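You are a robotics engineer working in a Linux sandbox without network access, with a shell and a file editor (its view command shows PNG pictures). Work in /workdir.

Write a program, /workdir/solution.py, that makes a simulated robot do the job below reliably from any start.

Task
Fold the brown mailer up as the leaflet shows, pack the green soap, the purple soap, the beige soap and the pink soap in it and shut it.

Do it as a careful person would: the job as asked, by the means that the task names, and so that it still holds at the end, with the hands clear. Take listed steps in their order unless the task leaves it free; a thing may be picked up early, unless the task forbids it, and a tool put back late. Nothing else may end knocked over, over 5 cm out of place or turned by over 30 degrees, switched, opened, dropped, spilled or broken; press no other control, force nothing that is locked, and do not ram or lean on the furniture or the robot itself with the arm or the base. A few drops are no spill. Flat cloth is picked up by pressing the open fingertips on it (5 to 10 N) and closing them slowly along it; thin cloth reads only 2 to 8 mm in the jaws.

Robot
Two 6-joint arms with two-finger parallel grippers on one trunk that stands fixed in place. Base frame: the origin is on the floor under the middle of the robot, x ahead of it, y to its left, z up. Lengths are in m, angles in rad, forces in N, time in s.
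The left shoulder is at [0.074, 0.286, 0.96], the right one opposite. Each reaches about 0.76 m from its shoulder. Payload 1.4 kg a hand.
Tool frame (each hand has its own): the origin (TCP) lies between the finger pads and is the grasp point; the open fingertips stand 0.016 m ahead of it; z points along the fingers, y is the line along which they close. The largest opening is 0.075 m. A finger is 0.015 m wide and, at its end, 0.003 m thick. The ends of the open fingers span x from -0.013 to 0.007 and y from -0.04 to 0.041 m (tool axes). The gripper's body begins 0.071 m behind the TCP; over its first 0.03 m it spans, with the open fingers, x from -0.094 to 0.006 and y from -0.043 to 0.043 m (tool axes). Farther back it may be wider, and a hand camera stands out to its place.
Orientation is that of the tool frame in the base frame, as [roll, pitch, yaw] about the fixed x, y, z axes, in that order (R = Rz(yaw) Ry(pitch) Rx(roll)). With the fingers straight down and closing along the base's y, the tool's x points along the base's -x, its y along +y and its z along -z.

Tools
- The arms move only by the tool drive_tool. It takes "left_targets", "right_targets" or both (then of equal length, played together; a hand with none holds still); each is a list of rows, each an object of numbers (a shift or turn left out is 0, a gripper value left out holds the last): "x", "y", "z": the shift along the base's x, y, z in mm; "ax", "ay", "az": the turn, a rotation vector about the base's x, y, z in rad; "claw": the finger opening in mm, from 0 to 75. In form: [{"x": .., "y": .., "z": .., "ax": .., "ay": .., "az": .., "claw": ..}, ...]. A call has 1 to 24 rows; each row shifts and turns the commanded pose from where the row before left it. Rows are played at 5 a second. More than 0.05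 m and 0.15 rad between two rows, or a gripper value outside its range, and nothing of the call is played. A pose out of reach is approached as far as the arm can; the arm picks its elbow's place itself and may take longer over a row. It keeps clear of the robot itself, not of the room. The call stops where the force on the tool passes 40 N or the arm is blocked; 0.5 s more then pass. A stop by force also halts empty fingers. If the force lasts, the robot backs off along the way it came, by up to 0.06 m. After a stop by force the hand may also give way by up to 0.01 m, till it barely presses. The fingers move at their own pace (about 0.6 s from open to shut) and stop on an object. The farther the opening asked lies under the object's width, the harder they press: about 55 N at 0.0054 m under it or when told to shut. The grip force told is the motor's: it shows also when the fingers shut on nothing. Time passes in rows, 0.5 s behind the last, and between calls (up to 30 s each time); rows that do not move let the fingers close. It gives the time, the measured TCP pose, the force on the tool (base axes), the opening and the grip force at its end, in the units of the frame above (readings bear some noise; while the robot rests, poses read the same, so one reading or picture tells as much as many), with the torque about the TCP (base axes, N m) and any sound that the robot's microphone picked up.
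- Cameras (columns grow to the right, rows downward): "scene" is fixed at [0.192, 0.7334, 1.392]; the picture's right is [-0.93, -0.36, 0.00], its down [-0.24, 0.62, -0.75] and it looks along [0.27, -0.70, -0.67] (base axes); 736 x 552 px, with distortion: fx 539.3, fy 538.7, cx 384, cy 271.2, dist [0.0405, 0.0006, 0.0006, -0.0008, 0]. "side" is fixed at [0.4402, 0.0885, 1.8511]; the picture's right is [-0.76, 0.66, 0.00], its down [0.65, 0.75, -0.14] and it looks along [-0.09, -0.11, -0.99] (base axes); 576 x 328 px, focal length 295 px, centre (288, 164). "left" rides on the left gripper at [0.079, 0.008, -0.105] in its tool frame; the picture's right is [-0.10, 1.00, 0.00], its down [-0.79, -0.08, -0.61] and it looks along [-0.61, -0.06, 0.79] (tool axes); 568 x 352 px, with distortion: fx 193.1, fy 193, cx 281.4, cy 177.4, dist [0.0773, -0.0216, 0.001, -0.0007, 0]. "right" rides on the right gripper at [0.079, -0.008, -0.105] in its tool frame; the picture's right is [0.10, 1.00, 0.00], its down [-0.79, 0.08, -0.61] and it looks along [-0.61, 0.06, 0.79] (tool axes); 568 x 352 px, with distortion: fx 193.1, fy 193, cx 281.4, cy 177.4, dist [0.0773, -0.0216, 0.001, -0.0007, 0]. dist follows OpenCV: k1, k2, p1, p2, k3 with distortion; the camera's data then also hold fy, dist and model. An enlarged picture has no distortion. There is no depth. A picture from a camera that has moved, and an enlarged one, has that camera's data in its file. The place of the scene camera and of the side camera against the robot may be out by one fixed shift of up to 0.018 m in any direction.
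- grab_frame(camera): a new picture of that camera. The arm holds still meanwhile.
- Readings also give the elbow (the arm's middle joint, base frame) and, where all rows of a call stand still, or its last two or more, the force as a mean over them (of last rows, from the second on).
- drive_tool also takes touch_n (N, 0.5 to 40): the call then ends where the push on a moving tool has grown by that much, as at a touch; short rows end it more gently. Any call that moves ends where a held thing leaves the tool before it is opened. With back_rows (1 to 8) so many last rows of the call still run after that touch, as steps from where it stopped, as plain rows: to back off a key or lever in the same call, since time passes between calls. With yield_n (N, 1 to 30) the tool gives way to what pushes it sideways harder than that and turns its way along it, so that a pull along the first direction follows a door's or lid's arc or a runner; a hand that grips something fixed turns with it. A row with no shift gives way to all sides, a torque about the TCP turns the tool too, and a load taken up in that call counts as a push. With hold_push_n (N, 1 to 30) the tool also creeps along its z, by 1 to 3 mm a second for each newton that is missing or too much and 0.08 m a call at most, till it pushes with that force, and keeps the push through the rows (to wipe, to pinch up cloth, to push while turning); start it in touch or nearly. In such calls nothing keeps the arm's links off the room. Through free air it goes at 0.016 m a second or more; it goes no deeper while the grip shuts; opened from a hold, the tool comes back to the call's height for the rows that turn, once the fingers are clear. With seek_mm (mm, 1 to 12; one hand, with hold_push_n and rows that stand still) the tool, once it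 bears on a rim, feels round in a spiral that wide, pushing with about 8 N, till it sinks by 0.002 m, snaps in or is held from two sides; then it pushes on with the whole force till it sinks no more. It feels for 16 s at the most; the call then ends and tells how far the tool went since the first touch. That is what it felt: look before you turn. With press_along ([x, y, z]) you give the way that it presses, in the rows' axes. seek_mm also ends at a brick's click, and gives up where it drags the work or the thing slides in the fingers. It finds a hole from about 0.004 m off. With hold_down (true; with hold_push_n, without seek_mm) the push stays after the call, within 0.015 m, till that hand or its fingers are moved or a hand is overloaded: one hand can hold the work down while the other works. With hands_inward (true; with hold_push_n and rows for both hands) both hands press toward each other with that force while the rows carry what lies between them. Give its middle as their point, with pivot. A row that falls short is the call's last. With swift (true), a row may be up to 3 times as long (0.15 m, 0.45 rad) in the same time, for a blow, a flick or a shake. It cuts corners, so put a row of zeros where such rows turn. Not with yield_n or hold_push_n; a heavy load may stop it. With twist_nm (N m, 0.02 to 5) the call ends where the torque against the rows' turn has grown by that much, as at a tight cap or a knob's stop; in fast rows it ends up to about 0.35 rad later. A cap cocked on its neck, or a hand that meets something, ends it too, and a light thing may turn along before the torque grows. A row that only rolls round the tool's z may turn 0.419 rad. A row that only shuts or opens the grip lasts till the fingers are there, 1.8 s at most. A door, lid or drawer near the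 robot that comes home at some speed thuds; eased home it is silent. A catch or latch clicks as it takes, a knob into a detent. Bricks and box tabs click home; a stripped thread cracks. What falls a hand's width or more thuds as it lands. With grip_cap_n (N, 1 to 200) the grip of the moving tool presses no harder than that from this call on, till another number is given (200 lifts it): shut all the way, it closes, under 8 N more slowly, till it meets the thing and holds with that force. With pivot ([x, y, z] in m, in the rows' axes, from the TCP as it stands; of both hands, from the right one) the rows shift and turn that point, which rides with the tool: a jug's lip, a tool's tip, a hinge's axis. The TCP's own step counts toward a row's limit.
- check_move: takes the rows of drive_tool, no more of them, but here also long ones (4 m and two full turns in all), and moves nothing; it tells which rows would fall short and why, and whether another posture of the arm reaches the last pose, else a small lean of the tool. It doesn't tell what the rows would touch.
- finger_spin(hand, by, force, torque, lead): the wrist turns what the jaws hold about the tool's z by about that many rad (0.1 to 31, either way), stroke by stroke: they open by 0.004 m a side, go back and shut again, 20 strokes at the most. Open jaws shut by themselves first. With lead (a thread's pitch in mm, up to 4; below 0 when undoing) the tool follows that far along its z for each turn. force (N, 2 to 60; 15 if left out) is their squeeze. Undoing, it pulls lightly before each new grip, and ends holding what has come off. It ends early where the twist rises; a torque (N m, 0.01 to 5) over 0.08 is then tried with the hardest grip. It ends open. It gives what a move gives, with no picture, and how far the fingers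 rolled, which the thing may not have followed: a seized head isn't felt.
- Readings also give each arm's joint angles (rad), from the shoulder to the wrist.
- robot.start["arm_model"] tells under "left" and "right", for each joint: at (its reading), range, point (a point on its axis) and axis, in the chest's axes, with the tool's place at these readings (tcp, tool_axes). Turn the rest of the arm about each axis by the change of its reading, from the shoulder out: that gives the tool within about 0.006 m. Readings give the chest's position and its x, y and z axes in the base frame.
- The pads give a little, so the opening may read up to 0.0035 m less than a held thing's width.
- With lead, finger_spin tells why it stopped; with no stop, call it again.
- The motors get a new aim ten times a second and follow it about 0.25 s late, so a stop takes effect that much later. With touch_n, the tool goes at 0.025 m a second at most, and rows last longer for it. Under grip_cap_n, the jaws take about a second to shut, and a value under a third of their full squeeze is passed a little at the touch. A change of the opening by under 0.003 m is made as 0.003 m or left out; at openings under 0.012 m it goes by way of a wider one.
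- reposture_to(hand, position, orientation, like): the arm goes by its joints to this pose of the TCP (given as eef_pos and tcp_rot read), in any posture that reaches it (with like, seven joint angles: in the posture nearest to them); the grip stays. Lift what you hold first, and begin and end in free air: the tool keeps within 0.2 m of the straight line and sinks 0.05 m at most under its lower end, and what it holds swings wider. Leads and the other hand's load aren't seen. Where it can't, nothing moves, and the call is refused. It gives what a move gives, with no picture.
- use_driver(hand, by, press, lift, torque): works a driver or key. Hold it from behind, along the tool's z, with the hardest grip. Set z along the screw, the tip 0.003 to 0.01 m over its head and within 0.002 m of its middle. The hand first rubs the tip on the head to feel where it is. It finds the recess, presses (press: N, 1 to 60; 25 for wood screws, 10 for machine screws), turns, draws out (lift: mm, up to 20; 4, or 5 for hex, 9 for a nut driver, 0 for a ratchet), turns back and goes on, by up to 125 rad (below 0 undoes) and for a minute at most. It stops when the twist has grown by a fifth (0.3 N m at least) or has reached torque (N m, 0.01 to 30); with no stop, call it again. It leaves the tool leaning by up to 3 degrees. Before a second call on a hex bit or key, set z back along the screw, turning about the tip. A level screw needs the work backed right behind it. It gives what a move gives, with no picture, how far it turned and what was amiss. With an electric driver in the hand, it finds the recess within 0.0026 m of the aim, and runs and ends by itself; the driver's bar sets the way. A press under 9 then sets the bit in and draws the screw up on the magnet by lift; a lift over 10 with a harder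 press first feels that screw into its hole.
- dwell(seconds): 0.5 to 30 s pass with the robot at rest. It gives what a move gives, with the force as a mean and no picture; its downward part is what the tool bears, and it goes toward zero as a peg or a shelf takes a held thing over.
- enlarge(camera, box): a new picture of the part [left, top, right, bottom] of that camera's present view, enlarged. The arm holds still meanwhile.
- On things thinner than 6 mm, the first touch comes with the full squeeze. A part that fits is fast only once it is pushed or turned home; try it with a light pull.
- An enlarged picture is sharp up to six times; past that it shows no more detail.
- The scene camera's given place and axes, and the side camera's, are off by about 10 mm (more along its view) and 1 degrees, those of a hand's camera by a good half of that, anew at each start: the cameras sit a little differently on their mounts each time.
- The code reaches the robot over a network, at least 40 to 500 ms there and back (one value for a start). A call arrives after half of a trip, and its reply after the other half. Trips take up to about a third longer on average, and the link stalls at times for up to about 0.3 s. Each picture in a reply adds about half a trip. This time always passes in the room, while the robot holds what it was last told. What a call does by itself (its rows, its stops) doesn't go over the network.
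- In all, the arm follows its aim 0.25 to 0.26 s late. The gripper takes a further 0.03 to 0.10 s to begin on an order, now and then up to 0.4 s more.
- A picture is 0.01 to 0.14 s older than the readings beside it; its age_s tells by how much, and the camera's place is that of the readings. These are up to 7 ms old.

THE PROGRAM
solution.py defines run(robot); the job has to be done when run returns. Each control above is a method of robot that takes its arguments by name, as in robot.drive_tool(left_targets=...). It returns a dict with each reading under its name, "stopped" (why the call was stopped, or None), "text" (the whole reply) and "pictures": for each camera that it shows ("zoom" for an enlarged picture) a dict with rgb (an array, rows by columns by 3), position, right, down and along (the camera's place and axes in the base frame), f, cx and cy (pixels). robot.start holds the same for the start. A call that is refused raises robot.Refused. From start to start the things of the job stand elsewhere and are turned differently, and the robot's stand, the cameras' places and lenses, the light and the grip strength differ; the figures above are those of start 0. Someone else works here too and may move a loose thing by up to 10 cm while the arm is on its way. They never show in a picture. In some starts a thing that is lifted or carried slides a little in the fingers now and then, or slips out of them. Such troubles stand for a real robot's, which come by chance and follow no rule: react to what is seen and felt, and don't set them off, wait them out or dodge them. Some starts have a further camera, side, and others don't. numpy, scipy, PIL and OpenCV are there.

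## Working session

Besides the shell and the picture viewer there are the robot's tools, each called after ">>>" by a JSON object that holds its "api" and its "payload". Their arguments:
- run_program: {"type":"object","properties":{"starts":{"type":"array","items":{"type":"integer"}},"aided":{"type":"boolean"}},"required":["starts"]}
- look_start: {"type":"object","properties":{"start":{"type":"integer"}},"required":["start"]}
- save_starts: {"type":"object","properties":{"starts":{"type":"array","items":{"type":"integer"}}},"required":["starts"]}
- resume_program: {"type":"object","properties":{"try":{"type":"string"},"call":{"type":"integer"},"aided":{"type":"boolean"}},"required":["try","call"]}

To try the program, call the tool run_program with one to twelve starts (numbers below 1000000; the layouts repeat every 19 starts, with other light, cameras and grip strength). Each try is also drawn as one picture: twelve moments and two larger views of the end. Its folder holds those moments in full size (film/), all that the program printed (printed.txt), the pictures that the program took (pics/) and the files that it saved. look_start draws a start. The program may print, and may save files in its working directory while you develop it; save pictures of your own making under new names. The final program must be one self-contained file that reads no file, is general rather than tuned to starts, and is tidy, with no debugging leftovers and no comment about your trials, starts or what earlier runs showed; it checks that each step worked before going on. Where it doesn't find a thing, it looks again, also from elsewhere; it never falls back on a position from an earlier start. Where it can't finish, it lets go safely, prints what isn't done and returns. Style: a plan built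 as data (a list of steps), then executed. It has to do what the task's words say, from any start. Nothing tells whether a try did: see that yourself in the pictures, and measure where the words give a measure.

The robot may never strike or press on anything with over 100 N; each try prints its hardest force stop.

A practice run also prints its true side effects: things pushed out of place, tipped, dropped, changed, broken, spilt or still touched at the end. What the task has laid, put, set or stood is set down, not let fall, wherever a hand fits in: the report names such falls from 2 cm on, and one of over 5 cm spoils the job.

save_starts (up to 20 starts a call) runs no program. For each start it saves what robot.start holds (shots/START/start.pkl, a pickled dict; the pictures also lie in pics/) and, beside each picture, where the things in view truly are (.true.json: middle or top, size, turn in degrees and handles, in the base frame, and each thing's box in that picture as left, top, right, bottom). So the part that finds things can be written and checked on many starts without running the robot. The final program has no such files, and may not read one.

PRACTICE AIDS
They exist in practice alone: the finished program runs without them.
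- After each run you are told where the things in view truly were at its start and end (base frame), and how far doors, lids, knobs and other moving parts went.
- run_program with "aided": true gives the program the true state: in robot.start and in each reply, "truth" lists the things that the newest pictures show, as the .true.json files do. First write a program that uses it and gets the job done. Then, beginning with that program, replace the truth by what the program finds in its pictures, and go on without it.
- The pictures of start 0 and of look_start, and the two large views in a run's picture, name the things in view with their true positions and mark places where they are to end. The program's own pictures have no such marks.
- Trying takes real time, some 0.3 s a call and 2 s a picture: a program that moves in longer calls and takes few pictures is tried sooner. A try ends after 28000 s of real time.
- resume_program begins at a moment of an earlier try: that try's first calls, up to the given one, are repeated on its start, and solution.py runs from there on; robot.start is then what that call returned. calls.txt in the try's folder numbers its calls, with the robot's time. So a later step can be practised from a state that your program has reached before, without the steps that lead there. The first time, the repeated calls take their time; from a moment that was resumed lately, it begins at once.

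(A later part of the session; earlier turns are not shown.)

```bash
cd /workdir; cat dev/track.py dev/pack.py dev/table.py
```

```text
# ---------------------------------------------------------------- finding the cameras, the hands and the mailer

def edge_search(image, uv, normals, reach, blur, hidden=None):
    """Along each normal, within reach pixels: where the image falls most steeply, and by how much."""
    most = np.ceil(np.max(reach)) + 1
    steps = np.arange(-most, most + 0.1, 0.5 if most < 10 else 1)
    grid = uv[:, None] + steps[:, None] * normals[:, None]
    fall = -np.gradient(sample(cv2.GaussianBlur(image, (0, 0), blur), grid), steps, axis=1) * (blur + 0.6)
    away = steps / np.reshape(reach, (-1, 1))
    fall *= np.where(np.abs(away) <= 1, 1 - 0.4 * away ** 2, 0)
    if hidden is not None:
        fall *= sample(hidden, grid) < 0.1
    return peak(fall, steps)


def picture_normals(view, camera, points, tangents, outward):
    """The points' pixels, and there the unit normals of their edges, on the outward side."""
    uv = view.project(points, camera)
    along = view.project(points + tangents * MM, camera) - uv
    normals = unit(along[:, ::-1] * [1, -1])
    return uv, normals * np.sign((normals * (view.project(points + outward * MM, camera) - uv)).sum(1))[:, None]


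def find_mount(nominal, shots):
    """The hand camera's pose in its tool frame, from the fingers' outlines in pictures at several openings."""
    z = np.r_[np.linspace(-36, 10, 24), 15]
    is_tip = np.tile(z > 14, 2)
    side, z = np.repeat([1, -1], len(z)), np.tile(z, 2)
    thickness = np.interp(z, PAD_Z, PAD_THICKNESS) * np.where(is_tip, 0.5, 1)
    mount, spread = nominal, np.array([0.005, 0.005, 0.01, 0.008, 0.008, 0.008])
    for reach in (22, 14, 8, 5, 4, 3, 3):
        seen = []
        for view, opening in shots:
            points = np.column_stack([6 + 0 * z, side * (opening / MM / 2 + thickness), z]) * MM
            slope = (np.interp(z + 1, PAD_Z, PAD_THICKNESS) - thickness) * side
            uv, normals = picture_normals(view, mount, points, np.column_stack([0 * z, slope, 1 + 0 * z]), side[:, None] * EY)
            normals[is_tip] = unit(uv[is_tip] - view.project(points[is_tip] - [0, 0, 2 * MM], mount))
            darkness = -np.minimum(view.rgb.max(2), 2 * np.median(view.rgb[-25:, 200:360].max(2)) + 60)
            offset, strength = edge_search(darkness, uv, normals, np.where(is_tip, 2 * reach, reach), 0.7)
            good = (strength > 6) & (~is_tip | (reach < 10))
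            seen.append((view, points[good], (uv + offset[:, None] * normals)[good], normals[good] * (1 + is_tip[good, None])))

        def misfit(d):
            off = [((view.project(p, nudge(nominal, d)) - uv) * n).sum(1) / (0.12 * reach) for view, p, uv, n in seen]
            return np.concatenate(off + [d / spread])
        begin = np.r_[(inv(nominal) @ mount)[:3, 3], rotvec((inv(nominal) @ mount)[:3, :3])]
        fit = least_squares(misfit, begin, loss="soft_l1" if reach > 6 else "cauchy", x_scale=0.003)
        mount = nudge(nominal, fit.x)
    return mount, np.sum(np.abs(fit.fun[:-6]) < 2.5) / len(z) / len(shots)


def tints(rgb):
    """For each pixel, how warm and how green its colour is, whatever its brightness."""
    sharp, soft = (np.log(cv2.GaussianBlur(rgb, (0, 0), blur) + 8) for blur in (0.7, 1.3))
    return np.dstack([sharp[..., 0] - sharp[..., 2], soft @ np.float32([-0.5, 1, -0.5])])


class Sight:
    """A hand camera's picture, sorted into card, other things, and what the robot itself may hide."""

    def __init__(self, arm, view, other):
        self.arm, self.q, self.view, self.tints = arm, arm.q + arm.give(arm.q, arm.order), view, tints(view.rgb)
        self.brown = view.rgb[..., 0] - view.rgb[..., 2]
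        self.hidden = np.ones_like(self.brown)
        self.hidden[3:-3, 3:-3] = 0
        own = np.vstack([shape(arm.opening).skin, apply(arm.load.held @ frame(rot(-EZ * arm.load.turn)), SOAP_SKIN) if arm.load else NOTHING])
        points = np.vstack([apply(arm.pose(), own[own[:, 2] > -0.095]), arm_cloud(other, other.pose()[None], other.opening)])
        local = apply(inv(self.camera()), points)
        for uv, depth in zip(view.pixels(local), local[:, 2]):
            if depth > 0.02:
                cv2.circle(self.hidden, (round(uv[0]), round(uv[1])), round(2 + 0.008 * view.focal[0] / depth), 1, -1)
        self.card_tint = self.warmest() if arm.card_tint is None else arm.card_tint
        warmer, greener = np.moveaxis(self.tints - np.float32(self.card_tint), -1, 0)
        self.card = np.clip(1.5 + warmer / 0.28, 0, 1) * (np.abs(greener) < 0.11)

    def warmest(self):
        """The tint of the warm patches on the table, before it is known where the card lies."""
        tint, seen = from_above(self, self.tints)
        tint = tint[seen & (np.abs(MAP[..., :2] - (0.45, 0.15)) < (0.25, 0.4)).all(-1)]
        return np.median(tint[tint[:, 0] >= min(np.quantile(tint[:, 0], 0.2) + 0.33, tint[:, 0].max())], 0)

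    def camera(self, errors=None):
        return self.arm.placed(self.q, errors) @ self.arm.mount

    def silhouette(self, frames, scale, camera=None):
        """The part of the picture, at this scale, that the mailer would fill."""
        local = inv(self.camera() if camera is None else camera) @ frames
        T = local[BLANK.rim_owner]
        points = turned(T[:, :3, :3], BLANK.rim) + T[:, :3, 3]
        mask = np.zeros((self.view.size[::-1] * scale).astype(int), np.uint8)
        for face in (-HALF_CARD, HALF_CARD) if scale > 1 else (0,):
            p = points + face * T[:, :3, 2]
            uv = np.round(((self.view.pixels(p) + 0.5) * scale - 0.5) * 16).astype(np.int32)
            for rim, ahead in zip(np.split(uv, BLANK.rim_ends), np.split(p[:, 2] > 0.015, BLANK.rim_ends)):
                if ahead.sum() > 2:
                    cv2.fillPoly(mask, [rim[ahead]], 1, shift=4)
        return mask

    def gains(self, frames):
        """At half the scale, what it speaks for a model that it covers each pixel."""
        _, blobs = cv2.connectedComponents((self.card > 0.5).astype(np.uint8))
        own = np.isin(blobs, blobs[self.silhouette(frames, 1) > 0])
        gain = (self.card * (1 + 0.8 * own) - 1) * (1 - self.hidden)
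        return 4 * cv2.resize(gain.astype(np.float32), None, fx=0.5, fy=0.5, interpolation=cv2.INTER_AREA)


class Tracker:
    """A Kalman filter over the errors of both arms, the mailer's place and its folds, fed with its silhouettes."""

    MAILER, PLACE, FOLDS = slice(2 * ERRORS, None), slice(2 * ERRORS, 2 * ERRORS + 3), slice(2 * ERRORS + 3, None)

    def __init__(self, arms):
        self.arms = arms
        self.state = np.r_[ERROR_MEAN, ERROR_MEAN, np.zeros(3 + len(BLANK.names))]
        self.cov = np.diag(np.r_[ERROR_SPREAD, ERROR_SPREAD, 0.03, 0.03, 0.1, np.zeros(len(BLANK.names))] ** 2)
        self.slots = {hand: np.arange(ERRORS) + i * ERRORS for i, hand in enumerate(HANDS)}
        self.last = {hand: arm.q for hand, arm in arms.items()}
        self.locked = np.arange(len(BLANK.names)) == 0
        self.adopt(self.state)

    def adopt(self, state):
        self.state, self.place, self.folds = state, state[self.PLACE], state[self.FOLDS]
        for hand, arm in self.arms.items():
            arm.errors = state[self.slots[hand][0]:self.slots[hand][-1] + 1]

    def box(self):
        return on_table(*self.place)

    def frames(self, folds=None):
        return BLANK.frames(self.box(), self.folds if folds is None else folds)

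    def doubt(self, slid=0, creases=(), by=8 * DEG):
        """Allow for the mailer having slid and turned, and for these creases having changed."""
        spread = np.zeros(len(self.state))
        spread[self.PLACE] = slid, slid, 10 * slid
        spread[self.FOLDS][list(creases)] = by
        spread[self.FOLDS][self.locked] = 0
        self.cov = self.cov + np.diag(spread ** 2)

    def lock(self, creases, angles):
        """These creases can't move any more."""
        self.folds[creases], self.locked[creases] = angles, True
        slots = self.FOLDS.start + np.array(creases)
        self.cov[slots], self.cov[:, slots] = 0, 0

    def age(self, arm):
        """What was left over of an arm's error fades as its posture changes."""
        kept = np.exp(-0.05 - norm(arm.q - self.last[arm.hand]) / 0.6)
        slots, self.last[arm.hand] = self.slots[arm.hand][LEFTOVER], arm.q
        self.state[slots] *= kept
        self.cov[slots] *= kept
        self.cov[:, slots] *= kept
        self.cov[slots, slots] += (1 - kept ** 2) * ERROR_SPREAD[LEFTOVER] ** 2

    def search(self, sights, creases):
        """Shift the mailer and swing these creases till it covers the card in the pictures; gives how well it does.
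        What is far from what was expected needs the more evidence, the surer that was."""
        expected, spread = self.state[self.MAILER].copy(), np.sqrt(np.abs(np.diag(self.cov)[self.MAILER]))
        spread = np.maximum(spread, np.r_[5 * MM, 5 * MM, np.full(len(spread) - 2, 2 * DEG)])
        seen = [(sight, sight.camera(), sight.gains(self.frames())) for sight in sights]

        def worth(x):
            frames = BLANK.frames(on_table(*x[:3]), x[3:])
            covered = sum(gain[sight.silhouette(frames, 0.5, camera) > 0].sum() for sight, camera, gain in seen)
            return covered - 45 * np.log1p(((x - expected) / spread) ** 2).sum()
        best, most = expected, worth(expected)
        for step, swings in ((16, ()), (6, np.arange(0, 170, 14)), (3, (-8, -4, 4, 8)), (1.5, (-3, 3))):
            for i in [0, 1, 2, 0, 1] + [3 + crease for crease in creases if not self.locked[crease]]:
                values = best[i] + step * np.array([-3, -2, -1, 1, 2, 3]) * (MM if i < 2 else 0.5 * DEG)
                if i > 2:
                    values = np.array(swings) * DEG + best[i] * (step < 6)
                for value in values:
                    tried = np.where(np.arange(len(best)) == i, value, best)
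                    if (found := worth(tried)) > most:
                        best, most = tried, found
        jumps = np.r_[np.zeros(2 * ERRORS), np.minimum(np.abs(best - expected), 3 * spread)]
        self.state[self.MAILER], self.cov = best, self.cov + np.diag(jumps ** 2)
        return most

    def outline(self, sight):
        """The mailer's outline as the camera should see it: pixels, normals, and how each moves with the state."""
        arm, view, camera, frames = sight.arm, sight.view, sight.camera(), self.frames()
        own = np.tile(np.nonzero(~BLANK.at_root)[0], 2)
        owner = BLANK.owner[own]
        R = frames[owner, :3, :3]
        points, along = turned(R, BLANK.points[own]) + frames[owner, :3, 3], turned(R, np.cross(BLANK.normals[own], EZ))
        aside = np.cross(along, unit(camera[:3, 3] - points)) * np.repeat([1, -1], len(own) // 2)[:, None]
        broadside, aside = norm(aside), unit(aside)
        faces = R[:, :, 2] * np.sign((R[:, :, 2] * aside).sum(1))[:, None]
        points = points + HALF_CARD * np.where((BLANK.beyond[own] < 0)[:, None], faces, aside)
        uv, normals = picture_normals(view, camera, points, along, aside)
        mask = sight.silhouette(frames, 2).astype(np.float32)
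        keep = view.holds(uv) & (sample(sight.hidden, uv) < 0.1) & (broadside > 0.35)
        for beyond in (0.9, 2, 3.5):
            keep &= sample(mask, 2 * (uv + beyond * normals) + 0.5) < 0.5
        points, uv, normals, owner = points[keep], uv[keep], normals[keep], owner[keep]
        slope = np.column_stack([((view.project(points + 1e-5 * e, camera) - uv) * normals).sum(1) / 1e-5 for e in np.eye(3)])
        lines = np.hstack([slope, np.cross(points, slope)])
        H = np.zeros((len(points), len(self.state)))
        for slot, change in zip(self.slots[arm.hand], np.eye(ERRORS) * 1e-5):
            motion = sight.camera(arm.errors + change) @ inv(camera)
            H[:, slot] = -lines @ np.r_[motion[:3, 3], rotvec(motion[:3, :3])] / 1e-5
        H[:, self.PLACE] = np.column_stack([slope[:, :2], lines @ np.r_[np.cross(frames[0, :3, 3], EZ), EZ]])
        hinges, ways = BLANK.hinges(frames)
        H[:, self.FOLDS] = lines @ np.hstack([np.cross(hinges, ways), ways]).T * BLANK.carries.T[owner]
        return uv, normals, H

    def fit(self, sights):
        """Suit the state to the outlines in the pictures; gives the share of them that is found where it should be."""
        prior, prior_cov = self.state.copy(), self.cov
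        for most in (20, 12, 8, 5, 3, 3):
            rows = []
            for sight in sights:
                uv, normals, H = self.outline(sight)
                if len(uv):
                    reach = np.minimum(most, 3 + 3 * np.sqrt(np.abs(((H @ prior_cov) * H).sum(1))))
                    image = sight.brown if most < 5 else 20 * sight.card
                    offset, strength = edge_search(image, uv, normals, reach, 0.7 + most / 30, sight.hidden)
                    inner, outer = (sample(sight.card, uv + (offset + k)[:, None] * normals) for k in (-1.5, 3))
                    rows.append((H, offset, reach, (strength > 2.5) & (inner > 0.3) & (outer < 0.5)))
            if not rows:
                return 0.5
            H, offset, reach, found = map(np.concatenate, zip(*rows))
            wanted, change, noise = offset + H @ (self.state - prior), self.state - prior, 0.2 + reach / 8
            for slack in (3, 2, 1, 1):
                weights = found / (1 + ((wanted - H @ change) / noise / slack) ** 2) ** 2 / (3 * noise) ** 2
                cov = np.linalg.solve(np.eye(len(prior)) + prior_cov @ (H.T * weights) @ H, prior_cov)
                change = cov @ (H.T * weights) @ wanted
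            self.adopt(prior + change)
        self.cov = (cov + cov.T) / 2
        return (np.sum(found & (np.abs(wanted - H @ change) < 1.3)) + 5) / (len(found) + 10)

    def update(self, sights, creases=()):
        """Take in pictures, after these creases may have swung; tells whether the mailer was made out in them."""
        for sight in sights:
            self.age(sight.arm)
        state, cov = self.state.copy(), self.cov
        self.search(sights, creases)
        self.share = self.fit(sights)
        if self.share < 0.7:
            self.adopt(state)
            self.cov = cov
            return False
        for sight in sights:
            inside = cv2.erode(sight.silhouette(self.frames(), 1), np.ones((5, 5))) > sight.hidden
            if sight.arm.card_tint is None and inside.sum() > 500:
                sight.arm.card_tint = np.median(sight.tints[inside], 0)
        return True


# ---------------------------------------------------------------- packing

class Slot(NamedTuple):
    """A soap's place in the mailer, where the fingertips lie on it (mm), and the leans that keep the hand off the lid."""

    place: tuple
    tips: tuple
    leans: tuple


class Load(NamedTuple):
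    """A soap in a hand; its poses are turned so that the fingers close along their x."""

    name: str
    turn: float
    held: np.ndarray
    origin: np.ndarray
    goal: np.ndarray    # where it is to lie, if not in the mailer


SLOTS = dict(zip(SOAP_TINTS, [Slot((x, 26, 11), (0, -11, 0), (39, 42)) for x in (-32, 32)]
                 + [Slot((x, -19, 11), (0, -5, -2), (21, 18, 24)) for x in (-32, 32)]))
SOAP_GRIP, SOAP_ROOM, SOAP_SQUEEZE, SOAP_LET_GO = 20, 14 * MM, 8 * MM, 6 * MM
SOAP_VIEWPOINTS = np.array([(0.3, 0, -0.9), (0.4, 0.6, -0.7), (0.4, -0.6, -0.7), (0.75, 0, -0.65)])


def span(turn):
    return np.abs(rot(EZ * turn) @ SOAP)[0]


class Packer(Folder):
    """The ways in which the hands find the soaps and put them in the mailer."""

    def note_soaps(self, sight, names):
        """Take these soaps' places from the picture; one that lies in the mailer is packed."""
        for name in names:
            self.soaps[name] = pose = find_soap(sight, name, self.soaps[name])
            if pose is not None and np.all(np.abs(apply(inv(self.tracker.box()), pose[:3, 3])[:2]) < (0.055, 0.04)):
                self.packed.add(name)

    def seek(self, name):
        """Look for the soap where it was last, then on the tray, in the mailer and between the two."""
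        box, tray, last = self.tracker.box(), MAP[self.tray].mean(0), self.soaps[name]
        for way in SOAP_VIEWPOINTS:
            for target in ([] if last is None else [last[:3, 3]]) + [tray, box[:3, 3], (tray + box[:3, 3]) / 2]:
                inside = norm(target - box[:3, 3]) < 0.07
                sight = self.sight(self.watch(list(self.arms.values()), target, way + inside * (0.6 * box[:3, 1] - EZ), 0.24))
                self.tracker.update([sight])
                self.note_soaps(sight, [name])
                if self.soaps[name] is not None:
                    return
        raise Trouble(f"the {name} is nowhere to be seen")

    def putting(self, name, goal, held):
        """Tool poses that take the soap, so held, from above its goal down onto it."""
        if goal is None:
            x, y, z = SLOTS[name].place
            way = self.tracker.box() @ frame(p=np.array([(x, -25, 80), (x, y - 6, z + 22), (x, y - 5, z + 4), (x, y, z)]) * MM)
        else:
            way = shifted(goal, np.outer([60, 22, 4, 0], EZ) * MM)
        return [pose @ inv(held) for pose in way]

    def moving(self, name, turn, tips, leans, goal=None):
        """The stroke that takes the soap, with the fingertips at this place on it, and sets it down."""
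        def course(turns):
            local = frame(turns, np.array(tips) * MM - turns @ TIP)
            taken = self.soaps[name] @ frame(rot(EZ * turn)) @ local
            return [shifted(taken, 0.055 * EZ), taken, *self.putting(name, goal, inv(local))], -turns[..., 2, 2]
        turns = np.array([rot(EX * lean * DEG) @ axes(-EZ, -EY) for lean in leans])
        scenes = [self.mailer_cloud()] * 3 + [NOTHING] * 3
        return Stroke(course, turns, scenes, [span(turn) + SOAP_ROOM] * 2 + [span(turn)] * 4, (turn, goal))

    def packings(self, name):
        return [self.moving(name, turn, *SLOTS[name][1:]) for turn in (0, np.pi)]

    def shiftings(self, name):
        """Strokes that lay the soap on the nearest free part of the tray, turned so that it can be packed from there."""
        others = [pose[:3, 3] for each, pose in self.soaps.items() if pose is not None and each != name] + [NOTHING[0]]
        free = without(MAP[ndimage.binary_erosion(self.tray, iterations=8)] * [1, 1, 0] + ON_TRAY * EZ, others, 0.07)
        if not len(free):
            return []
        place = free[np.argmin(norm(free - SHOULDER["right"]))]
        outward = np.arctan2(*(place - SHOULDER["right"])[1::-1]) - np.pi / 2
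        return [self.moving(name, turn * DEG, (0, 0, -2), range(0, 49, 6), frame(rot(EZ * (outward + aside * DEG)), place))
                for turn in (0, 90, 180, 270) for aside in ((55, -55) if turn % 180 else (0,))]

    def take(self, name):
        """Pick the soap up, in a grip that also suits the place where it is to go."""
        try:
            work, _ = self.plan(self.packings(name))
        except Trouble:
            work, _ = self.plan(self.shiftings(name))
        arm, (turn, goal) = work.arm, work.stroke.about
        self.clear_for(work)
        self.travel(arm, work.poses()[0], span(turn) + SOAP_ROOM)
        for _ in range(3):
            self.soaps[name], _ = fit_soap(self.sight(arm), name, self.soaps[name], NEARBY)
            if self.soaps[name] is None:
                raise Trouble(f"the {name} isn't where it was")
            off = norm(work.poses()[0][:3, 3] - arm.aim[:3, 3])
            self.move(arm, work.poses()[0], settle=1, within=2 * MM)
            if off < 8 * MM:
                break
        (above, taken), origin = work.poses()[:2], self.soaps[name] @ frame(rot(EZ * turn))
        self.move(arm, shifted(taken, 0.022 * EZ), pace=0.01, settle=1, within=2 * MM)
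        self.move(arm, taken, pace=0.008, settle=1)
        self.probe(arm, f'at soap miss{arm.miss() / MM}')
        for _ in range(2):
            self.set_claw(arm, span(turn) - SOAP_SQUEEZE, grip_cap_n=SOAP_GRIP)
        self.soaps[name] = None
        if abs(arm.opening + MM - span(turn)) > 4 * MM:
            self.move(arm, [taken, above], claws=span(turn) + SOAP_ROOM)
            raise Trouble(f"the fingers missed the {name}")
        arm.load = Load(name, turn, inv(taken) @ origin, origin, goal)
        self.move(arm, shifted(taken, 0.07 * EZ))

    def put(self, arm):
        """Carry the held soap to its goal, see how it sits in the fingers, and set it down."""
        name, turn, held, _, goal = arm.load
        self.travel(arm, self.putting(name, goal, held)[0], arm.claw)
        sight = self.look(arm) if goal is None else self.sight(arm)
        if arm.opening < span(turn) - 5 * MM:
            arm.load = None
            raise Trouble(f"the {name} has slipped out")
        sight.hidden[:], expected = 0, arm.pose() @ held
        seen, _ = fit_soap(sight, name, expected @ frame(rot(-EZ * turn)), IN_HAND)
        slid = 0 if seen is None else seen[:3, 3] - expected[:3, 3]
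        print('   slid', None if seen is None else (self.tracker.box()[:3, :3].T @ slid / MM, rotvec((inv(expected) @ seen)[:3, :3]) / DEG))
        poses = shifted(np.array(self.putting(name, goal, held)), -slid)
        self.move(arm, poses[0], settle=1, within=2 * MM)
        self.move(arm, poses[1], pace=0.01, settle=2, within=2 * MM)
        self.move(arm, poses[2:], [0 * EZ, -3 * EZ], pace=0.005)
        self.probe(arm, f'put miss{arm.miss() / MM}')
        if arm.miss()[2] > 9 * MM:
            self.move(arm, poses[1::-1])
            raise Trouble(f"something is in the way of the {name}")
        self.set_claw(arm, span(turn) + SOAP_LET_GO)
        arm.load, self.soaps[name] = None, shifted(poses[-1], slid) @ held @ frame(rot(-EZ * turn))
        self.move(arm, poses[1::-1])
        self.tracker.doubt(3 * MM)

    def pack(self, name):
        """Take the soap a step on its way into the mailer, and see where it lies then."""
        if not any(arm.load for arm in self.arms.values()):
            if self.soaps[name] is None:
                return self.seek(name)
            self.take(name)
        self.put(next(arm for arm in self.arms.values() if arm.load))
        self.seek(name)


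# ---------------------------------------------------------------- finding the things on the table

MAP_CELL = 5 * MM
MAP = np.stack(np.meshgrid(np.arange(0.05, 0.95, MAP_CELL), np.arange(-0.6, 0.75, MAP_CELL), [TABLE], indexing="ij"), -1)[:, :, 0]
SOAP = np.array([52, 40, 20]) * MM
SOAP_BAND, ON_TRAY = 28 * MM, TABLE + 14 * MM
WHITE, TRAY_TINT = np.array([-0.37, 0]), np.array([-0.07, 0.12])
SOAP_TINTS = {"green soap": (0.18, 0.38), "purple soap": (-0.25, -0.29), "beige soap": (0.25, 0), "pink soap": (0.37, -0.27)}
PALENESS = (0.45, 0.2)
ANYWHERE, NEARBY, IN_HAND = np.array([[16, 16, 0, 0, 0, 900], [8, 8, 3, 0, 0, 100], [2, 7, 7, 200, 30, 30]]) * 1e-3


def box_skin(size, pitch):
    """Points on a box's faces, and the faces' normals there."""
    ticks = [(np.arange(count) + 0.5) / count - 0.5 for count in np.round(size / pitch).astype(int)]
    faces = [(np.stack(np.meshgrid(*ticks[:i], [side / 2], *ticks[i + 1:]), -1).reshape(-1, 3) * size, side * np.eye(3)[i])
             for i in range(3) for side in (1, -1)]
    return np.vstack([points for points, _ in faces]), np.vstack([normal + 0 * points for points, normal in faces])


SOAP_SKIN, SOAP_NORMALS = box_skin(SOAP, 4 * MM)


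def from_above(sight, image):
    """A picture as it would lie on the table, and which cells of that map are in view."""
    uv = sight.view.project(MAP.reshape(-1, 3), sight.camera()).reshape(*MAP.shape[:2], 2)
    return sample(image, uv), sample(sight.hidden, uv) < 0.1


def largest(mask):
    """The cells of the convex hull round the mask's largest patch."""
    count, patches, stats, _ = cv2.connectedComponentsWithStats(cv2.morphologyEx(mask.astype(np.uint8), cv2.MORPH_OPEN, np.ones((2, 2))))
    hull = np.zeros(mask.shape, np.uint8)
    if count > 1:
        cells = np.argwhere(patches == 1 + stats[1:, cv2.CC_STAT_AREA].argmax())
        cv2.fillConvexPoly(hull, cv2.convexHull(np.int32(cells[:, ::-1])), 1)
    return hull > 0


def fence(area, heights):
    """Points along the rim of an area of the map, at these heights above the table."""
    rim = thinned(MAP[area & ~ndimage.binary_erosion(area)], 8 * MM)
    return np.vstack([rim + height * EZ for height in heights])


def find_blank(sights):
    """The place of the flat blank that covers most card in the pictures."""
    gain = sum((2 * card - 1) * seen for card, seen in (from_above(sight, sight.card) for sight in sights))
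    around = np.stack(np.meshgrid(*[np.arange(-56, 57) * MAP_CELL] * 2, [0], indexing="ij"), -1)[:, :, 0]
    found = []
    for yaw in np.arange(-270, 90, 4) * DEG:
        covered = cv2.filter2D(np.float32(gain), -1, np.float32(BLANK.panel_at(around @ rot(EZ * yaw)) >= 0), borderType=cv2.BORDER_CONSTANT)
        found.append((covered.max(), *MAP.reshape(-1, 3)[covered.argmax(), :2], yaw))
    return max(found)[1:]


def find_leaflet(sight, beyond):
    """The area of the map that the leaflet hides: the large white patch beyond this x."""
    (bright, seen), (card, _) = from_above(sight, sight.view.rgb[..., 0]), from_above(sight, sight.card)
    seen &= (MAP[..., 0] > beyond) & (np.abs(MAP[..., 1] - 0.17) < 0.37) & (card < 0.7)
    level, _ = cv2.threshold(np.uint8(bright[seen]), 0, 1, cv2.THRESH_OTSU)
    return largest(cv2.morphologyEx(np.uint8(seen & (bright > level)), cv2.MORPH_CLOSE, np.ones((2, 2))))


def find_tray(sights):
    views = [from_above(sight, coloured(sight, TRAY_TINT)) for sight in sights]
    return largest(np.any([(green > 0.6) & seen for green, seen in views], 0))


def coloured(sight, tint, least=0.37):
    """How far each pixel has at least this share of the tint, which is reckoned from white."""
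    way = unit(tint)
    along, aside = np.moveaxis((sight.tints - sight.card_tint - WHITE) @ [[way[0], -way[1]], [way[1], way[0]]], -1, 0)
    return np.float32(np.clip(0.5 + np.minimum((along / norm(tint) - least) / 0.2, (0.05 + 0.35 * along - np.abs(aside)) / 0.04), 0, 1))


def fit_soap(sight, name, pose, spread):
    """The pose near this one in which the soap's coloured ends and white band suit the picture, and how well they do."""
    part = np.digitize(SOAP_SKIN[:, 0], [-SOAP_BAND / 2, SOAP_BAND / 2]) - 1
    for least in PALENESS:
        gain = (2 * coloured(sight, SOAP_TINTS[name], least) - 1) * (1 - sight.hidden)
        random, best = np.random.default_rng(0), np.zeros(6)
        for scale in (1, 0.6, 0.4, 0.25, 0.15, 0.1, 0.05):
            tried = best + random.normal(size=(int(100 + 400 * scale), 6)) * spread * scale
            tried[0] = best
            T = np.float32(inv(sight.camera()) @ pose @ frame(rot(tried[:, 3:]), tried[:, :3]))
            points = apply(T, SOAP_SKIN)
            area = np.maximum(-(apply(frame(T[:, :3, :3]), SOAP_NORMALS) * points).sum(-1), 0) / np.maximum(points[..., 2], 0.02) ** 3
            suits = area * sample(gain, sight.view.pixels(points)) * np.where(part, 1, -0.7)
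            i = np.argmax(suits.sum(1) / area.sum(1).mean() - 0.01 * ((tried / np.maximum(spread, 1e-9)) ** 2).sum(1))
            best = tried[i]
        one, band, other = np.bincount(part + 1, suits[i]) / np.maximum(np.bincount(part + 1, area[i]), 1e-9)
        if min(one, other) > 0.3 and band > -0.1:
            return nudge(pose, best), one + band + other + least
    return None, 0


def find_soap(sight, name, known):
    """The soap's pose by this picture, or None: where it was known to be, else at one of the patches of its colour."""
    if known is not None and (pose := fit_soap(sight, name, known, NEARBY)[0]) is not None:
        return pose
    patches = coloured(sight, SOAP_TINTS[name], 0.3) * (1 - sight.hidden) > 0.7
    _, _, stats, middles = cv2.connectedComponentsWithStats(np.uint8(patches))
    places = sight.view.on_level(middles, ON_TRAY, sight.camera())
    areas = stats[:, cv2.CC_STAT_AREA] * (norm(places - sight.camera()[:3, 3]) / sight.view.focal[0]) ** 2
    seeds = np.nonzero((areas > 1e-4) & (areas < 6e-3) & (norm(places - sight.camera()[:3, 3]) < 0.5))[0]
    found = [fit_soap(sight, name, frame(p=places[i]), ANYWHERE) for i in seeds[np.argsort(np.abs(np.log(areas[seeds] / 1e-3)))][:6]]
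    return max(found, key=lambda fit: fit[1], default=(None, 0))[0]
```

```bash
cd /workdir; cat dev/kin.py dev/cam.py; ls runs | tail -8; ls runs/063*| head -50
```

```text
import functools
from typing import Callable, NamedTuple

import cv2
import numpy as np
from scipy import ndimage
from scipy.optimize import least_squares
from scipy.sparse.csgraph import dijkstra
from scipy.spatial import ConvexHull, cKDTree
from scipy.spatial.transform import Rotation as Rot

MM, DEG = 0.001, np.pi / 180
TABLE = 0.74
HANDS = ("left", "right")
OTHER = {"left": "right", "right": "left"}
EX, EY, EZ = np.eye(3)


class Trouble(Exception):
    """A step can't be done as things stand."""


# ---------------------------------------------------------------- geometry

def rot(vector):
    return Rot.from_rotvec(vector).as_matrix()


def rotvec(matrix):
    return Rot.from_matrix(matrix).as_rotvec()


def norm(v):
    return np.linalg.norm(v, axis=-1)


def unit(v):
    v = np.asarray(v, float)
    return v / np.maximum(norm(v), 1e-12)[..., None]


def wrapped(angle, period=2 * np.pi):
    return (angle + period / 2) % period - period / 2


def frame(R=np.eye(3), p=(0, 0, 0)):
    R, p = np.asarray(R), np.asarray(p)
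    T = np.zeros(np.broadcast_shapes(R.shape[:-2], p.shape[:-1]) + (4, 4))
    T[..., :3, :3], T[..., :3, 3], T[..., 3, 3] = R, p, 1
    return T


def turned(R, v):
    return (R @ np.asarray(v, float)[..., None])[..., 0]


def inv(T):
    back = np.swapaxes(T[..., :3, :3], -1, -2)
    return frame(back, -turned(back, T[..., :3, 3]))


def apply(T, points):
    """The points (one, or rows of them) moved by each of the motions T."""
    points = np.asarray(points, T.dtype)
    shift = T[..., :3, 3] if points.ndim == 1 else T[..., None, :3, 3]
    return points @ np.swapaxes(T[..., :3, :3], -1, -2) + shift


def about(point, axis, angle):
    """The motion that turns by angle about the line through point along axis."""
    R = rot(np.asarray(axis, float) * angle)
    return frame(R, point - R @ point)


def shifted(T, d):
    return frame(T[..., :3, :3], T[..., :3, 3] + d)


def blend(A, B, t):
    return frame(rot(t * rotvec(B[:3, :3] @ A[:3, :3].T)) @ A[:3, :3], A[:3, 3] + t * (B[:3, 3] - A[:3, 3]))


def axes(z, x):
    """Tool axes with the fingers along z and the camera side as near to x as can be."""
    z = unit(z)
    x = unit(np.asarray(x, float) - np.dot(x, z) * z)
    return np.column_stack([x, np.cross(z, x), z])


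def on_table(x, y, yaw, z=TABLE + MM):
    return frame(rot(EZ * yaw), (x, y, z))


def yaw_of(T):
    return np.arctan2(T[1, 0], T[0, 0])


# ---------------------------------------------------------------- the arms

SHOULDER = {"left": np.array([0.06, 0.3, 0.96]), "right": np.array([0.06, -0.3, 0.96])}
UPPER, FORE, FORE_BEND = 0.264, np.hypot(0.245, 0.06), np.arctan2(0.06, 0.245)
LIMITS = np.array([[-2.58, 2.58], [-1.536, 2.059], [0.035, 3.054], [-1.536, 1.536], [-1.536, 1.536], [-2.059, 2.059]])
TIP = np.array([0, 0, 0.016])


def joints(hand, T):
    """Joint angles (elbow up) for tool poses T; out of reach, the elbow is straight."""
    x, z = T[..., :3, 0], T[..., :3, 2]
    w = T[..., :3, 3] - 0.044 * x - 0.1663 * z - SHOULDER[hand]
    q1 = np.arctan2(w[..., 1], w[..., 0])
    c, s = np.cos(q1), np.sin(q1)
    zr, zt = z[..., 0] * c + z[..., 1] * s, z[..., 1] * c - z[..., 0] * s
    xr, xt = x[..., 0] * c + x[..., 1] * s, x[..., 1] * c - x[..., 0] * s
    pitch, q5 = np.arctan2(-zr, -z[..., 2]), np.arcsin(np.clip(zt, -1, 1))
    r = np.hypot(w[..., 0], w[..., 1]) + 0.074 * np.sin(pitch) - 0.02
    h = w[..., 2] + 0.074 * np.cos(pitch)
    bend = np.arccos(np.clip((r * r + h * h - UPPER ** 2 - FORE ** 2) / (2 * UPPER * FORE), -1, 1))
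    q2 = np.arctan2(r, h) - np.arctan2(FORE * np.sin(bend), UPPER + FORE * np.cos(bend))
    q3 = bend + FORE_BEND
    q6 = np.arctan2(xt / np.maximum(np.cos(q5), 1e-9), x[..., 2] * np.sin(pitch) - xr * np.cos(pitch))
    return np.stack([q1, q2, q3, pitch + np.pi - q2 - q3, q5, q6], -1)


def leeway(q):
    """The least angle by which a joint stays off its stop, or the elbow off being stretched."""
    return np.minimum(np.minimum(q - LIMITS[:, 0], LIMITS[:, 1] - q).min(-1), 0.5 * (q[..., 2] - FORE_BEND - 0.25))


def chain(hand, q):
    """Tool poses for joint angles q, with a point on each joint's axis and those axes."""
    a1, a2, a3, a4, a5, a6 = np.moveaxis(np.asarray(q)[..., None], -2, 0)
    out, side = np.cos(a1) * EX + np.sin(a1) * EY, np.cos(a1) * EY - np.sin(a1) * EX

    def way(angle):
        return np.sin(angle) * out + np.cos(angle) * EZ
    p1 = SHOULDER[hand] + 0 * out
    p2 = p1 + 0.02 * out
    p3 = p2 + UPPER * way(a2)
    p4 = p3 + FORE * way(a2 + a3 - FORE_BEND)
    down, ahead = way(a2 + a3 + a4), way(a2 + a3 + a4 - np.pi / 2)
    p5 = p4 + 0.074 * down
    z, y = np.cos(a5) * down + np.sin(a5) * side, np.cos(a5) * side - np.sin(a5) * down
    x, y = np.sin(a6) * y - np.cos(a6) * ahead, np.cos(a6) * y + np.sin(a6) * ahead
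    T = frame(np.stack([x, y, z], -1), p5 + 0.044 * x + 0.1663 * z)
    return T, np.stack([p1, p2, p3, p4, p5, p5], -2), np.stack([EZ + 0 * out, side, side, side, ahead, z], -2)


def torques(hand, q, force):
    """The joint torques with which the fingertips push with this force."""
    T, points, ways = chain(hand, q)
    return turned(np.cross(ways, apply(T, TIP)[..., None, :] - points), force)


def weight(hand, q):
    """The torques that the arm's own weight puts on its joints."""
    T, p, ways = chain(hand, q)
    parts = [((p[1] + p[2]) / 2, 1.4, 2), ((p[2] + p[3]) / 2, 1.0, 3), (p[3], 0.4, 3), (p[4], 0.35, 4),
             (apply(T, [-0.035, 0, -0.1]), 0.8, 6)]
    return sum((np.cross(at - p, -9.81 * mass * EZ) * ways).sum(1) * (np.arange(6) < borne_by) for at, mass, borne_by in parts)


# ---------------------------------------------------------------- pictures

class View:
    """A picture with its lens and the pose (camera to base) that came with it."""

    def __init__(self, picture):
        self.rgb = np.asarray(picture["rgb"])[..., :3].astype(np.float32)
        self.size = np.array(self.rgb.shape[1::-1])
        self.focal = np.array([picture["f"], picture.get("fy", picture["f"])])
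        self.centre = np.array([picture["cx"], picture["cy"]])
        self.dist = np.asarray(picture.get("dist", np.zeros(5)), float)
        turn = Rot.from_matrix(np.column_stack([picture[k] for k in ("right", "down", "along")])).as_matrix()
        self.pose = frame(turn, picture["position"])

    def pixels(self, p):
        """Pixels of points given in the camera's axes; those that it can't see land far outside."""
        k1, k2, p1, p2, k3 = self.dist
        depth = np.maximum(p[..., 2], 1e-4)
        x, y = p[..., 0] / depth, p[..., 1] / depth
        r2 = np.minimum(x * x + y * y, 3.2)
        gain = 1 + r2 * (k1 + r2 * (k2 + r2 * k3))
        u = x * gain + 2 * p1 * x * y + p2 * (r2 + 2 * x * x)
        v = y * gain + 2 * p2 * x * y + p1 * (r2 + 2 * y * y)
        return np.clip(np.stack([u, v], -1), -20, 20) * self.focal + self.centre

    def project(self, points, pose):
        return self.pixels(apply(inv(pose), points))

    def on_level(self, uv, z, pose):
        """Where the rays through these pixels meet the level plane at height z."""
        K = np.array([[self.focal[0], 0, self.centre[0]], [0, self.focal[1], self.centre[1]], [0, 0, 1]])
        xy = cv2.undistortPoints(np.asarray(uv, float).reshape(-1, 1, 2), K, self.dist)[:, 0]
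        ways = np.column_stack([xy, np.ones(len(xy))]) @ pose[:3, :3].T
        return pose[:3, 3] + ways * ((z - pose[2, 3]) / np.minimum(ways[:, 2:], -1e-6))

    def holds(self, uv, border=2):
        return np.all((uv >= border) & (uv <= self.size - 1 - border), -1)


def sample(image, uv):
    uv = np.atleast_2d(uv).astype(np.float32)
    grid = uv if uv.ndim == 3 else uv[None]
    out = cv2.remap(image, grid[..., 0], grid[..., 1], cv2.INTER_LINEAR, borderMode=cv2.BORDER_REPLICATE)
    return out if uv.ndim == 3 else out[0]


def nudge(T, d):
    """T shifted by d[:3] and turned by d[3:] in its own axes."""
    return T @ frame(rot(d[3:6]), d[:3])


def peak(score, steps):
    """For each row of score, the place of its highest value between the steps, and that value."""
    i = np.clip(score.argmax(1), 1, score.shape[1] - 2)
    a, b, c = (np.take_along_axis(score, (i + k)[:, None], 1)[:, 0] for k in (-1, 0, 1))
    part = np.clip(0.5 * (a - c) / np.minimum(a - 2 * b + c, -1e-9), -1, 1)
    return steps[i] + part * (steps[1] - steps[0]), b
061_start1
061_start12
061_start13
061_start15
061_start6
061_start7
062_start11
063_start11
c0678_left.pkl
c0686_right.pkl
c0690_right.pkl
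c0694_right.pkl
c0698_right.pkl
c0702_right.pkl
c0706_right.pkl
c0710_right.pkl
c0721_left.pkl
c0722_right.pkl
c0724_right.pkl
c0731_left.pkl
c0738_left.pkl
c0742_left.pkl
c0745_left.pkl
c0749_left.pkl
c0753_left.pkl
c0757_left.pkl
c0766_left.pkl
c0767_right.pkl
c0771_left.pkl
c0784_left.pkl
c0785_right.pkl
c0789_left.pkl
c0795_left.pkl
c0802_left.pkl
c0803_right.pkl
c0805_left.pkl
c0809_left.pkl
c0811_right.pkl
c0818_right.pkl
c0822_right.pkl
c0826_right.pkl
c0830_right.pkl
c0834_right.pkl
c0838_right.pkl
c0842_right.pkl
c0846_right.pkl
c0850_right.pkl
c0854_right.pkl
c0858_right.pkl
c0861_right.pkl
c0867_left.pkl
c0868_right.pkl
c0870_left.pkl
c0873_left.pkl
c0875_left.pkl
c0878_left.pkl
c0879_right.pkl
calls.txt
```

```bash
cd /workdir; ls runs/063_start11/ | tail -30; ls runs/063_start11/film; cat runs/063_start11/printed.txt | tail -50 | cut -c1-220
```

```text
c0850_right.pkl
c0854_right.pkl
c0858_right.pkl
c0861_right.pkl
c0867_left.pkl
c0868_right.pkl
c0870_left.pkl
c0873_left.pkl
c0875_left.pkl
c0878_left.pkl
c0879_right.pkl
calls.txt
film
film.png
g0722.pkl
g0767.pkl
g0785.pkl
g0803.pkl
g0868.pkl
g0879.pkl
pics
printed.txt
solution.py
state12.pkl
state13.pkl
state14.pkl
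state15.pkl
state16.pkl
state17.pkl
state18.pkl
00_840s.png
01_885s.png
02_936s.png
03_986s.png
04_1038s.png
05_1094s.png
06_1094s.png
07_1156s.png
08_1219s.png
09_1287s.png
10_1357s.png
11_1392s.png
  c706 probe 116 miss[1.8 5.4 7.2] holder[-0.   0.2  0. ] tip[ 60.7  28.4 132.3] z[-8.9  3.6 -2.9] w0.0 g44 F[-1.   1.5 -2.8] rwg=0(127) M(433, 47, 741, -85, 0) est[436.1  47.1 -85.1]
  c710 probe 145 miss[5.7 3.5 7. ] holder[ 1.4  0.4 -0. ] tip[ 50.9  41.4 132.3] z[-8.8  3.8 -2.9] w0.0 g44 F[ 1.6 -1.4 -0.6] rwg=0(155)
  c722 survey 0.94 d2.5 lid=-2(-1) tf=-0(-2) rwg=90(90)
== 13 c722 t1156 real122 cpu3 wings left
  c722 arrive r s2.6 z[-7  0 -7] x[-7  0  7]
  c724 look r 0.96 d2.6
  c729 arrive l s3.9 z[ 9  0 -5] x[5 0 9]
  c731 look l 0.98 d1.1
  c738 probe set miss[ 0.4 -0.5  2. ] tip[-107.6   68.3  116.6] z[ 8.6  0.  -5. ] w0.0 g42 F[0.5 1.9 0.4]
  c742 probe 29 miss[ 0.2  0.6 -2.2] holder[-1.5 -0.2  0. ] tip[-106.5   45.8  113.1] z[ 8.6  0.  -5.1] w0.0 g42 F[ 1.1 -4.6  1.9] lwg=0(28)
  c745 probe 58 miss[ 0.4 -1.1 -0.3] holder[-1.9 -0.3  0. ] tip[-96.3  33.8 114.8] z[ 8.7 -0.  -5. ] w0.0 g42 F[ 2.1  1.7 -0.6] lwg=0(61)
  c749 probe 87 miss[-1.8 -4.5  0.4] holder[-1.9 -0.   0. ] tip[-79.2  24.3 115.9] z[ 8.7 -0.1 -5. ] w0.0 g42 F[ 0.9  2.9 -0.3] lwg=0(97)
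  c753 probe 116 miss[ 0.8 -2.6  1. ] holder[-1.9 -0.1  0. ] tip[-66.   28.2 116.4] z[ 8.7  0.  -5. ] w0.0 g41 F[-2.3 -1.1  0.6] lwg=0(122)
  c757 probe 145 miss[ 3.1 -0.2  0.9] holder[-1.6 -0.1  0. ] tip[-55.1  39.6 115.9] z[ 8.7  0.1 -5. ] w0.0 g42 F[ 0.2 -1.9 -0.1] lwg=0(151)
  c767 survey 0.95 d0.7 lwg=92(91)
== 14 c767 t1214 real227 cpu5 go 0.42 0.08 -40
  c767 arrive l s2.9 z[  1   0 -10] x[-10   0  -1]
  c771 look l 0.89 d0.8
  c785 survey 0.88 d1.8 lid=-0(-1) M(416, 78, 741, -40, 0) est[421.3  78.7 -40. ]
== 15 c785 t1253 real268 cpu7 lower 70 0
  c785 arrive l s2.9 z[ 4  0 -9] x[-9  0 -4]
  c789 look l 0.92 d1.7
  c795 probe twisted tip[ 40.8 -69.6  88.9] z[ 3.6  8.7 -3.4] w1.7 g57 F[-2.3 -0.  -1. ] lid=-0(72) tf=0(-6) M(419, 80, 741, -41, 0) est[422.   80.5 -40.3]
  c803 survey 0.87 d7.9 lid=35(38) tf=17(-1) M(420, 87, 741, -40, 0) est[424.7  87.5 -39.7]
== 16 c803 t1293 real313 cpu8 tuck
  c803 arrive l s4.2 z[ 5 -2 -8] x[ 3 -9  4]
  c805 look l 0.82 d0.9
  c809 probe held tip[-21.2  65.1  40.4] z[ 5.4 -2.2 -8.1] w0.0 g44 F[ 3.3 -0.7 -3.3]
  c809 arrive r s4.1 z[ 2  5 -8] x[-9  4  0]
  c811 look r 0.86 d1.5
  c818 probe [55.  25.3] miss[ 0.9 -0.3 -0.9] holder[-1.  -0.1 -0. ] tip[ 22.3 -69.5 122.6] z[ 2.2  5.4 -8.1] w0.0 g41 F[-0.3 -3.5  4.8] lid=35(61)
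  c822 probe [84.  32.3] miss[1.3 1.2 1.4] holder[-0.5  0.1 -0. ] tip[ 21.5 -84.8  51.9] z[ 2.2  5.5 -8.1] w0.0 g41 F[-0.5  0.5 -1.6] bw=90(91) lid=35(88) tf=17(8) M(421, 87, 741, -39, 0) est[422.3  88.3 -39.4]
  c826 probe [86. 42.] miss[7.7 5.5 9.8] holder[ 5.4  5.5 -0. ] tip[ 24.1 -69.   50. ] z[ 2.3  5.7 -7.8] w0.0 g42 F[ -0.3   7.  -12.2] tf=17(17) M(426, 94, 741, -37, 0) est[422.3  88.3 -39.4]
  c830 probe [84. 60.] miss[12.1  6.7 15.3] holder[ 8.5  9.3 -0. ] tip[ 26.6 -52.4  52.6] z[ 2.4  5.9 -7.7] w0.0 g42 F[ -2.2   8.6 -13.7] fw=90(92) M(431, 98, 741, -34, 0) est[422.3  88.3 -39.4]
  c834 probe [81. 72.] miss[14.3 13.4 16.7] holder[ 7.9  7.1 -0. ] tip[ 24.7 -40.1  56.8] z[ 2.3  6.  -7.6] w0.0 g42 F[-0.6 -0.6 -4.1] tf=17(6) M(430, 97, 741, -34, 0) est[422.3  88.3 -39.4]
  c838 probe [75. 84.] miss[5.2 5.8 6.2] holder[ 6.7  5.1 -0. ] tip[ 24.5 -49.4  55.9] z[ 2.3  5.7 -7.9] w0.0 g41 F[-0.4 -6.   4. ] M(428, 94, 741, -34, 0) est[422.3  88.3 -39.4]
  c842 probe [66. 93.] miss[0.2 1.5 1.1] holder[ 6.   4.8 -0. ] tip[ 22.6 -52.3  67.1] z[ 2.2  5.5 -8.1] w0.0 g41 F[-0.1 -5.9  4.9] lid=35(82)
  c846 probe [ 58. 100.] miss[0.4 3.1 2.7] holder[ 5.6  4.5 -0. ] tip[ 21.4 -45.   82.1] z[ 2.2  5.5 -8.1] w0.0 g41 F[-0.1 -5.1  4.2] lid=35(75) M(428, 93, 741, -34, 0) est[422.3  88.3 -39.4]
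  c850 probe [ 56. 112.] miss[0.  2.5 1.1] holder[ 5.1  4.3 -0. ] tip[ 21.7 -38.5  81.3] z[ 2.3  5.5 -8.1] w0.0 g41 F[-0.1 -0.8 -2.1] M(427, 93, 741, -34, 0) est[422.3  88.3 -39.4]
  c854 probe [ 64. 114.] miss[0.2 1.4 1.3] holder[ 4.6  3.7 -0. ] tip[ 22.  -43.2  66. ] z[ 2.2  5.5 -8.1] w0.0 g41 F[ 0.5  1.2 -5. ] lid=35(83) M(427, 92, 741, -34, 0) est[422.3  88.3 -39.4]
  c858 probe [ 72. 110.] miss[4.4 5.6 5.4] holder[ 4.1  3.5 -0. ] tip[ 23.4 -40.   56.6] z[ 2.3  5.7 -7.9] w0.0 g41 F[ 0.3 -1.3 -3. ] lid=35(88) M(424, 89, 741, -35, 0) est[422.3  88.3 -39.4]
  c861 probe off tip[ 18.4 -57.4  78.9] z[ 2.4  5.6 -8. ] w0.0 g41 F[-0.4 -5.4  5.2] lid=35(77) M(424, 88, 741, -35, 0) est[422.3  88.3 -39.4]
  c868 survey 0.97 d15.7 lid=57(55) tf=5(6) lwg=90(91) M(421, 86, 741, -34, 0) est[425.1  87.7 -33.7]
== 17 c868 t1373 real452 cpu13 press_lid
  c868 arrive l s4.1 z[ 7 -3 -7] x[-4 -9  0]
  c870 look l 0.81 d0.8
  c873 probe down tip[  1.9 -32.7  55.6] z[ 6.9 -2.7 -6.8] w0.0 g43 F[ 4.3 -2.4 -6.9] lid=57(88) M(422, 85, 741, -34, 0) est[425.   87.6 -33.6]
  c875 probe pressed tip[  2.9 -32.5  55.8] z[ 7.  -2.6 -6.7] w0.0 g42 F[  1.3  -2.3 -10.3] tf=5(4)
  c879 survey 0.96 d0.8 lid=57(55) tf=4(4) M(421, 85, 741, -34, 0) est[425.3  86.7 -33.8]
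== end c879 t1391 real472
```

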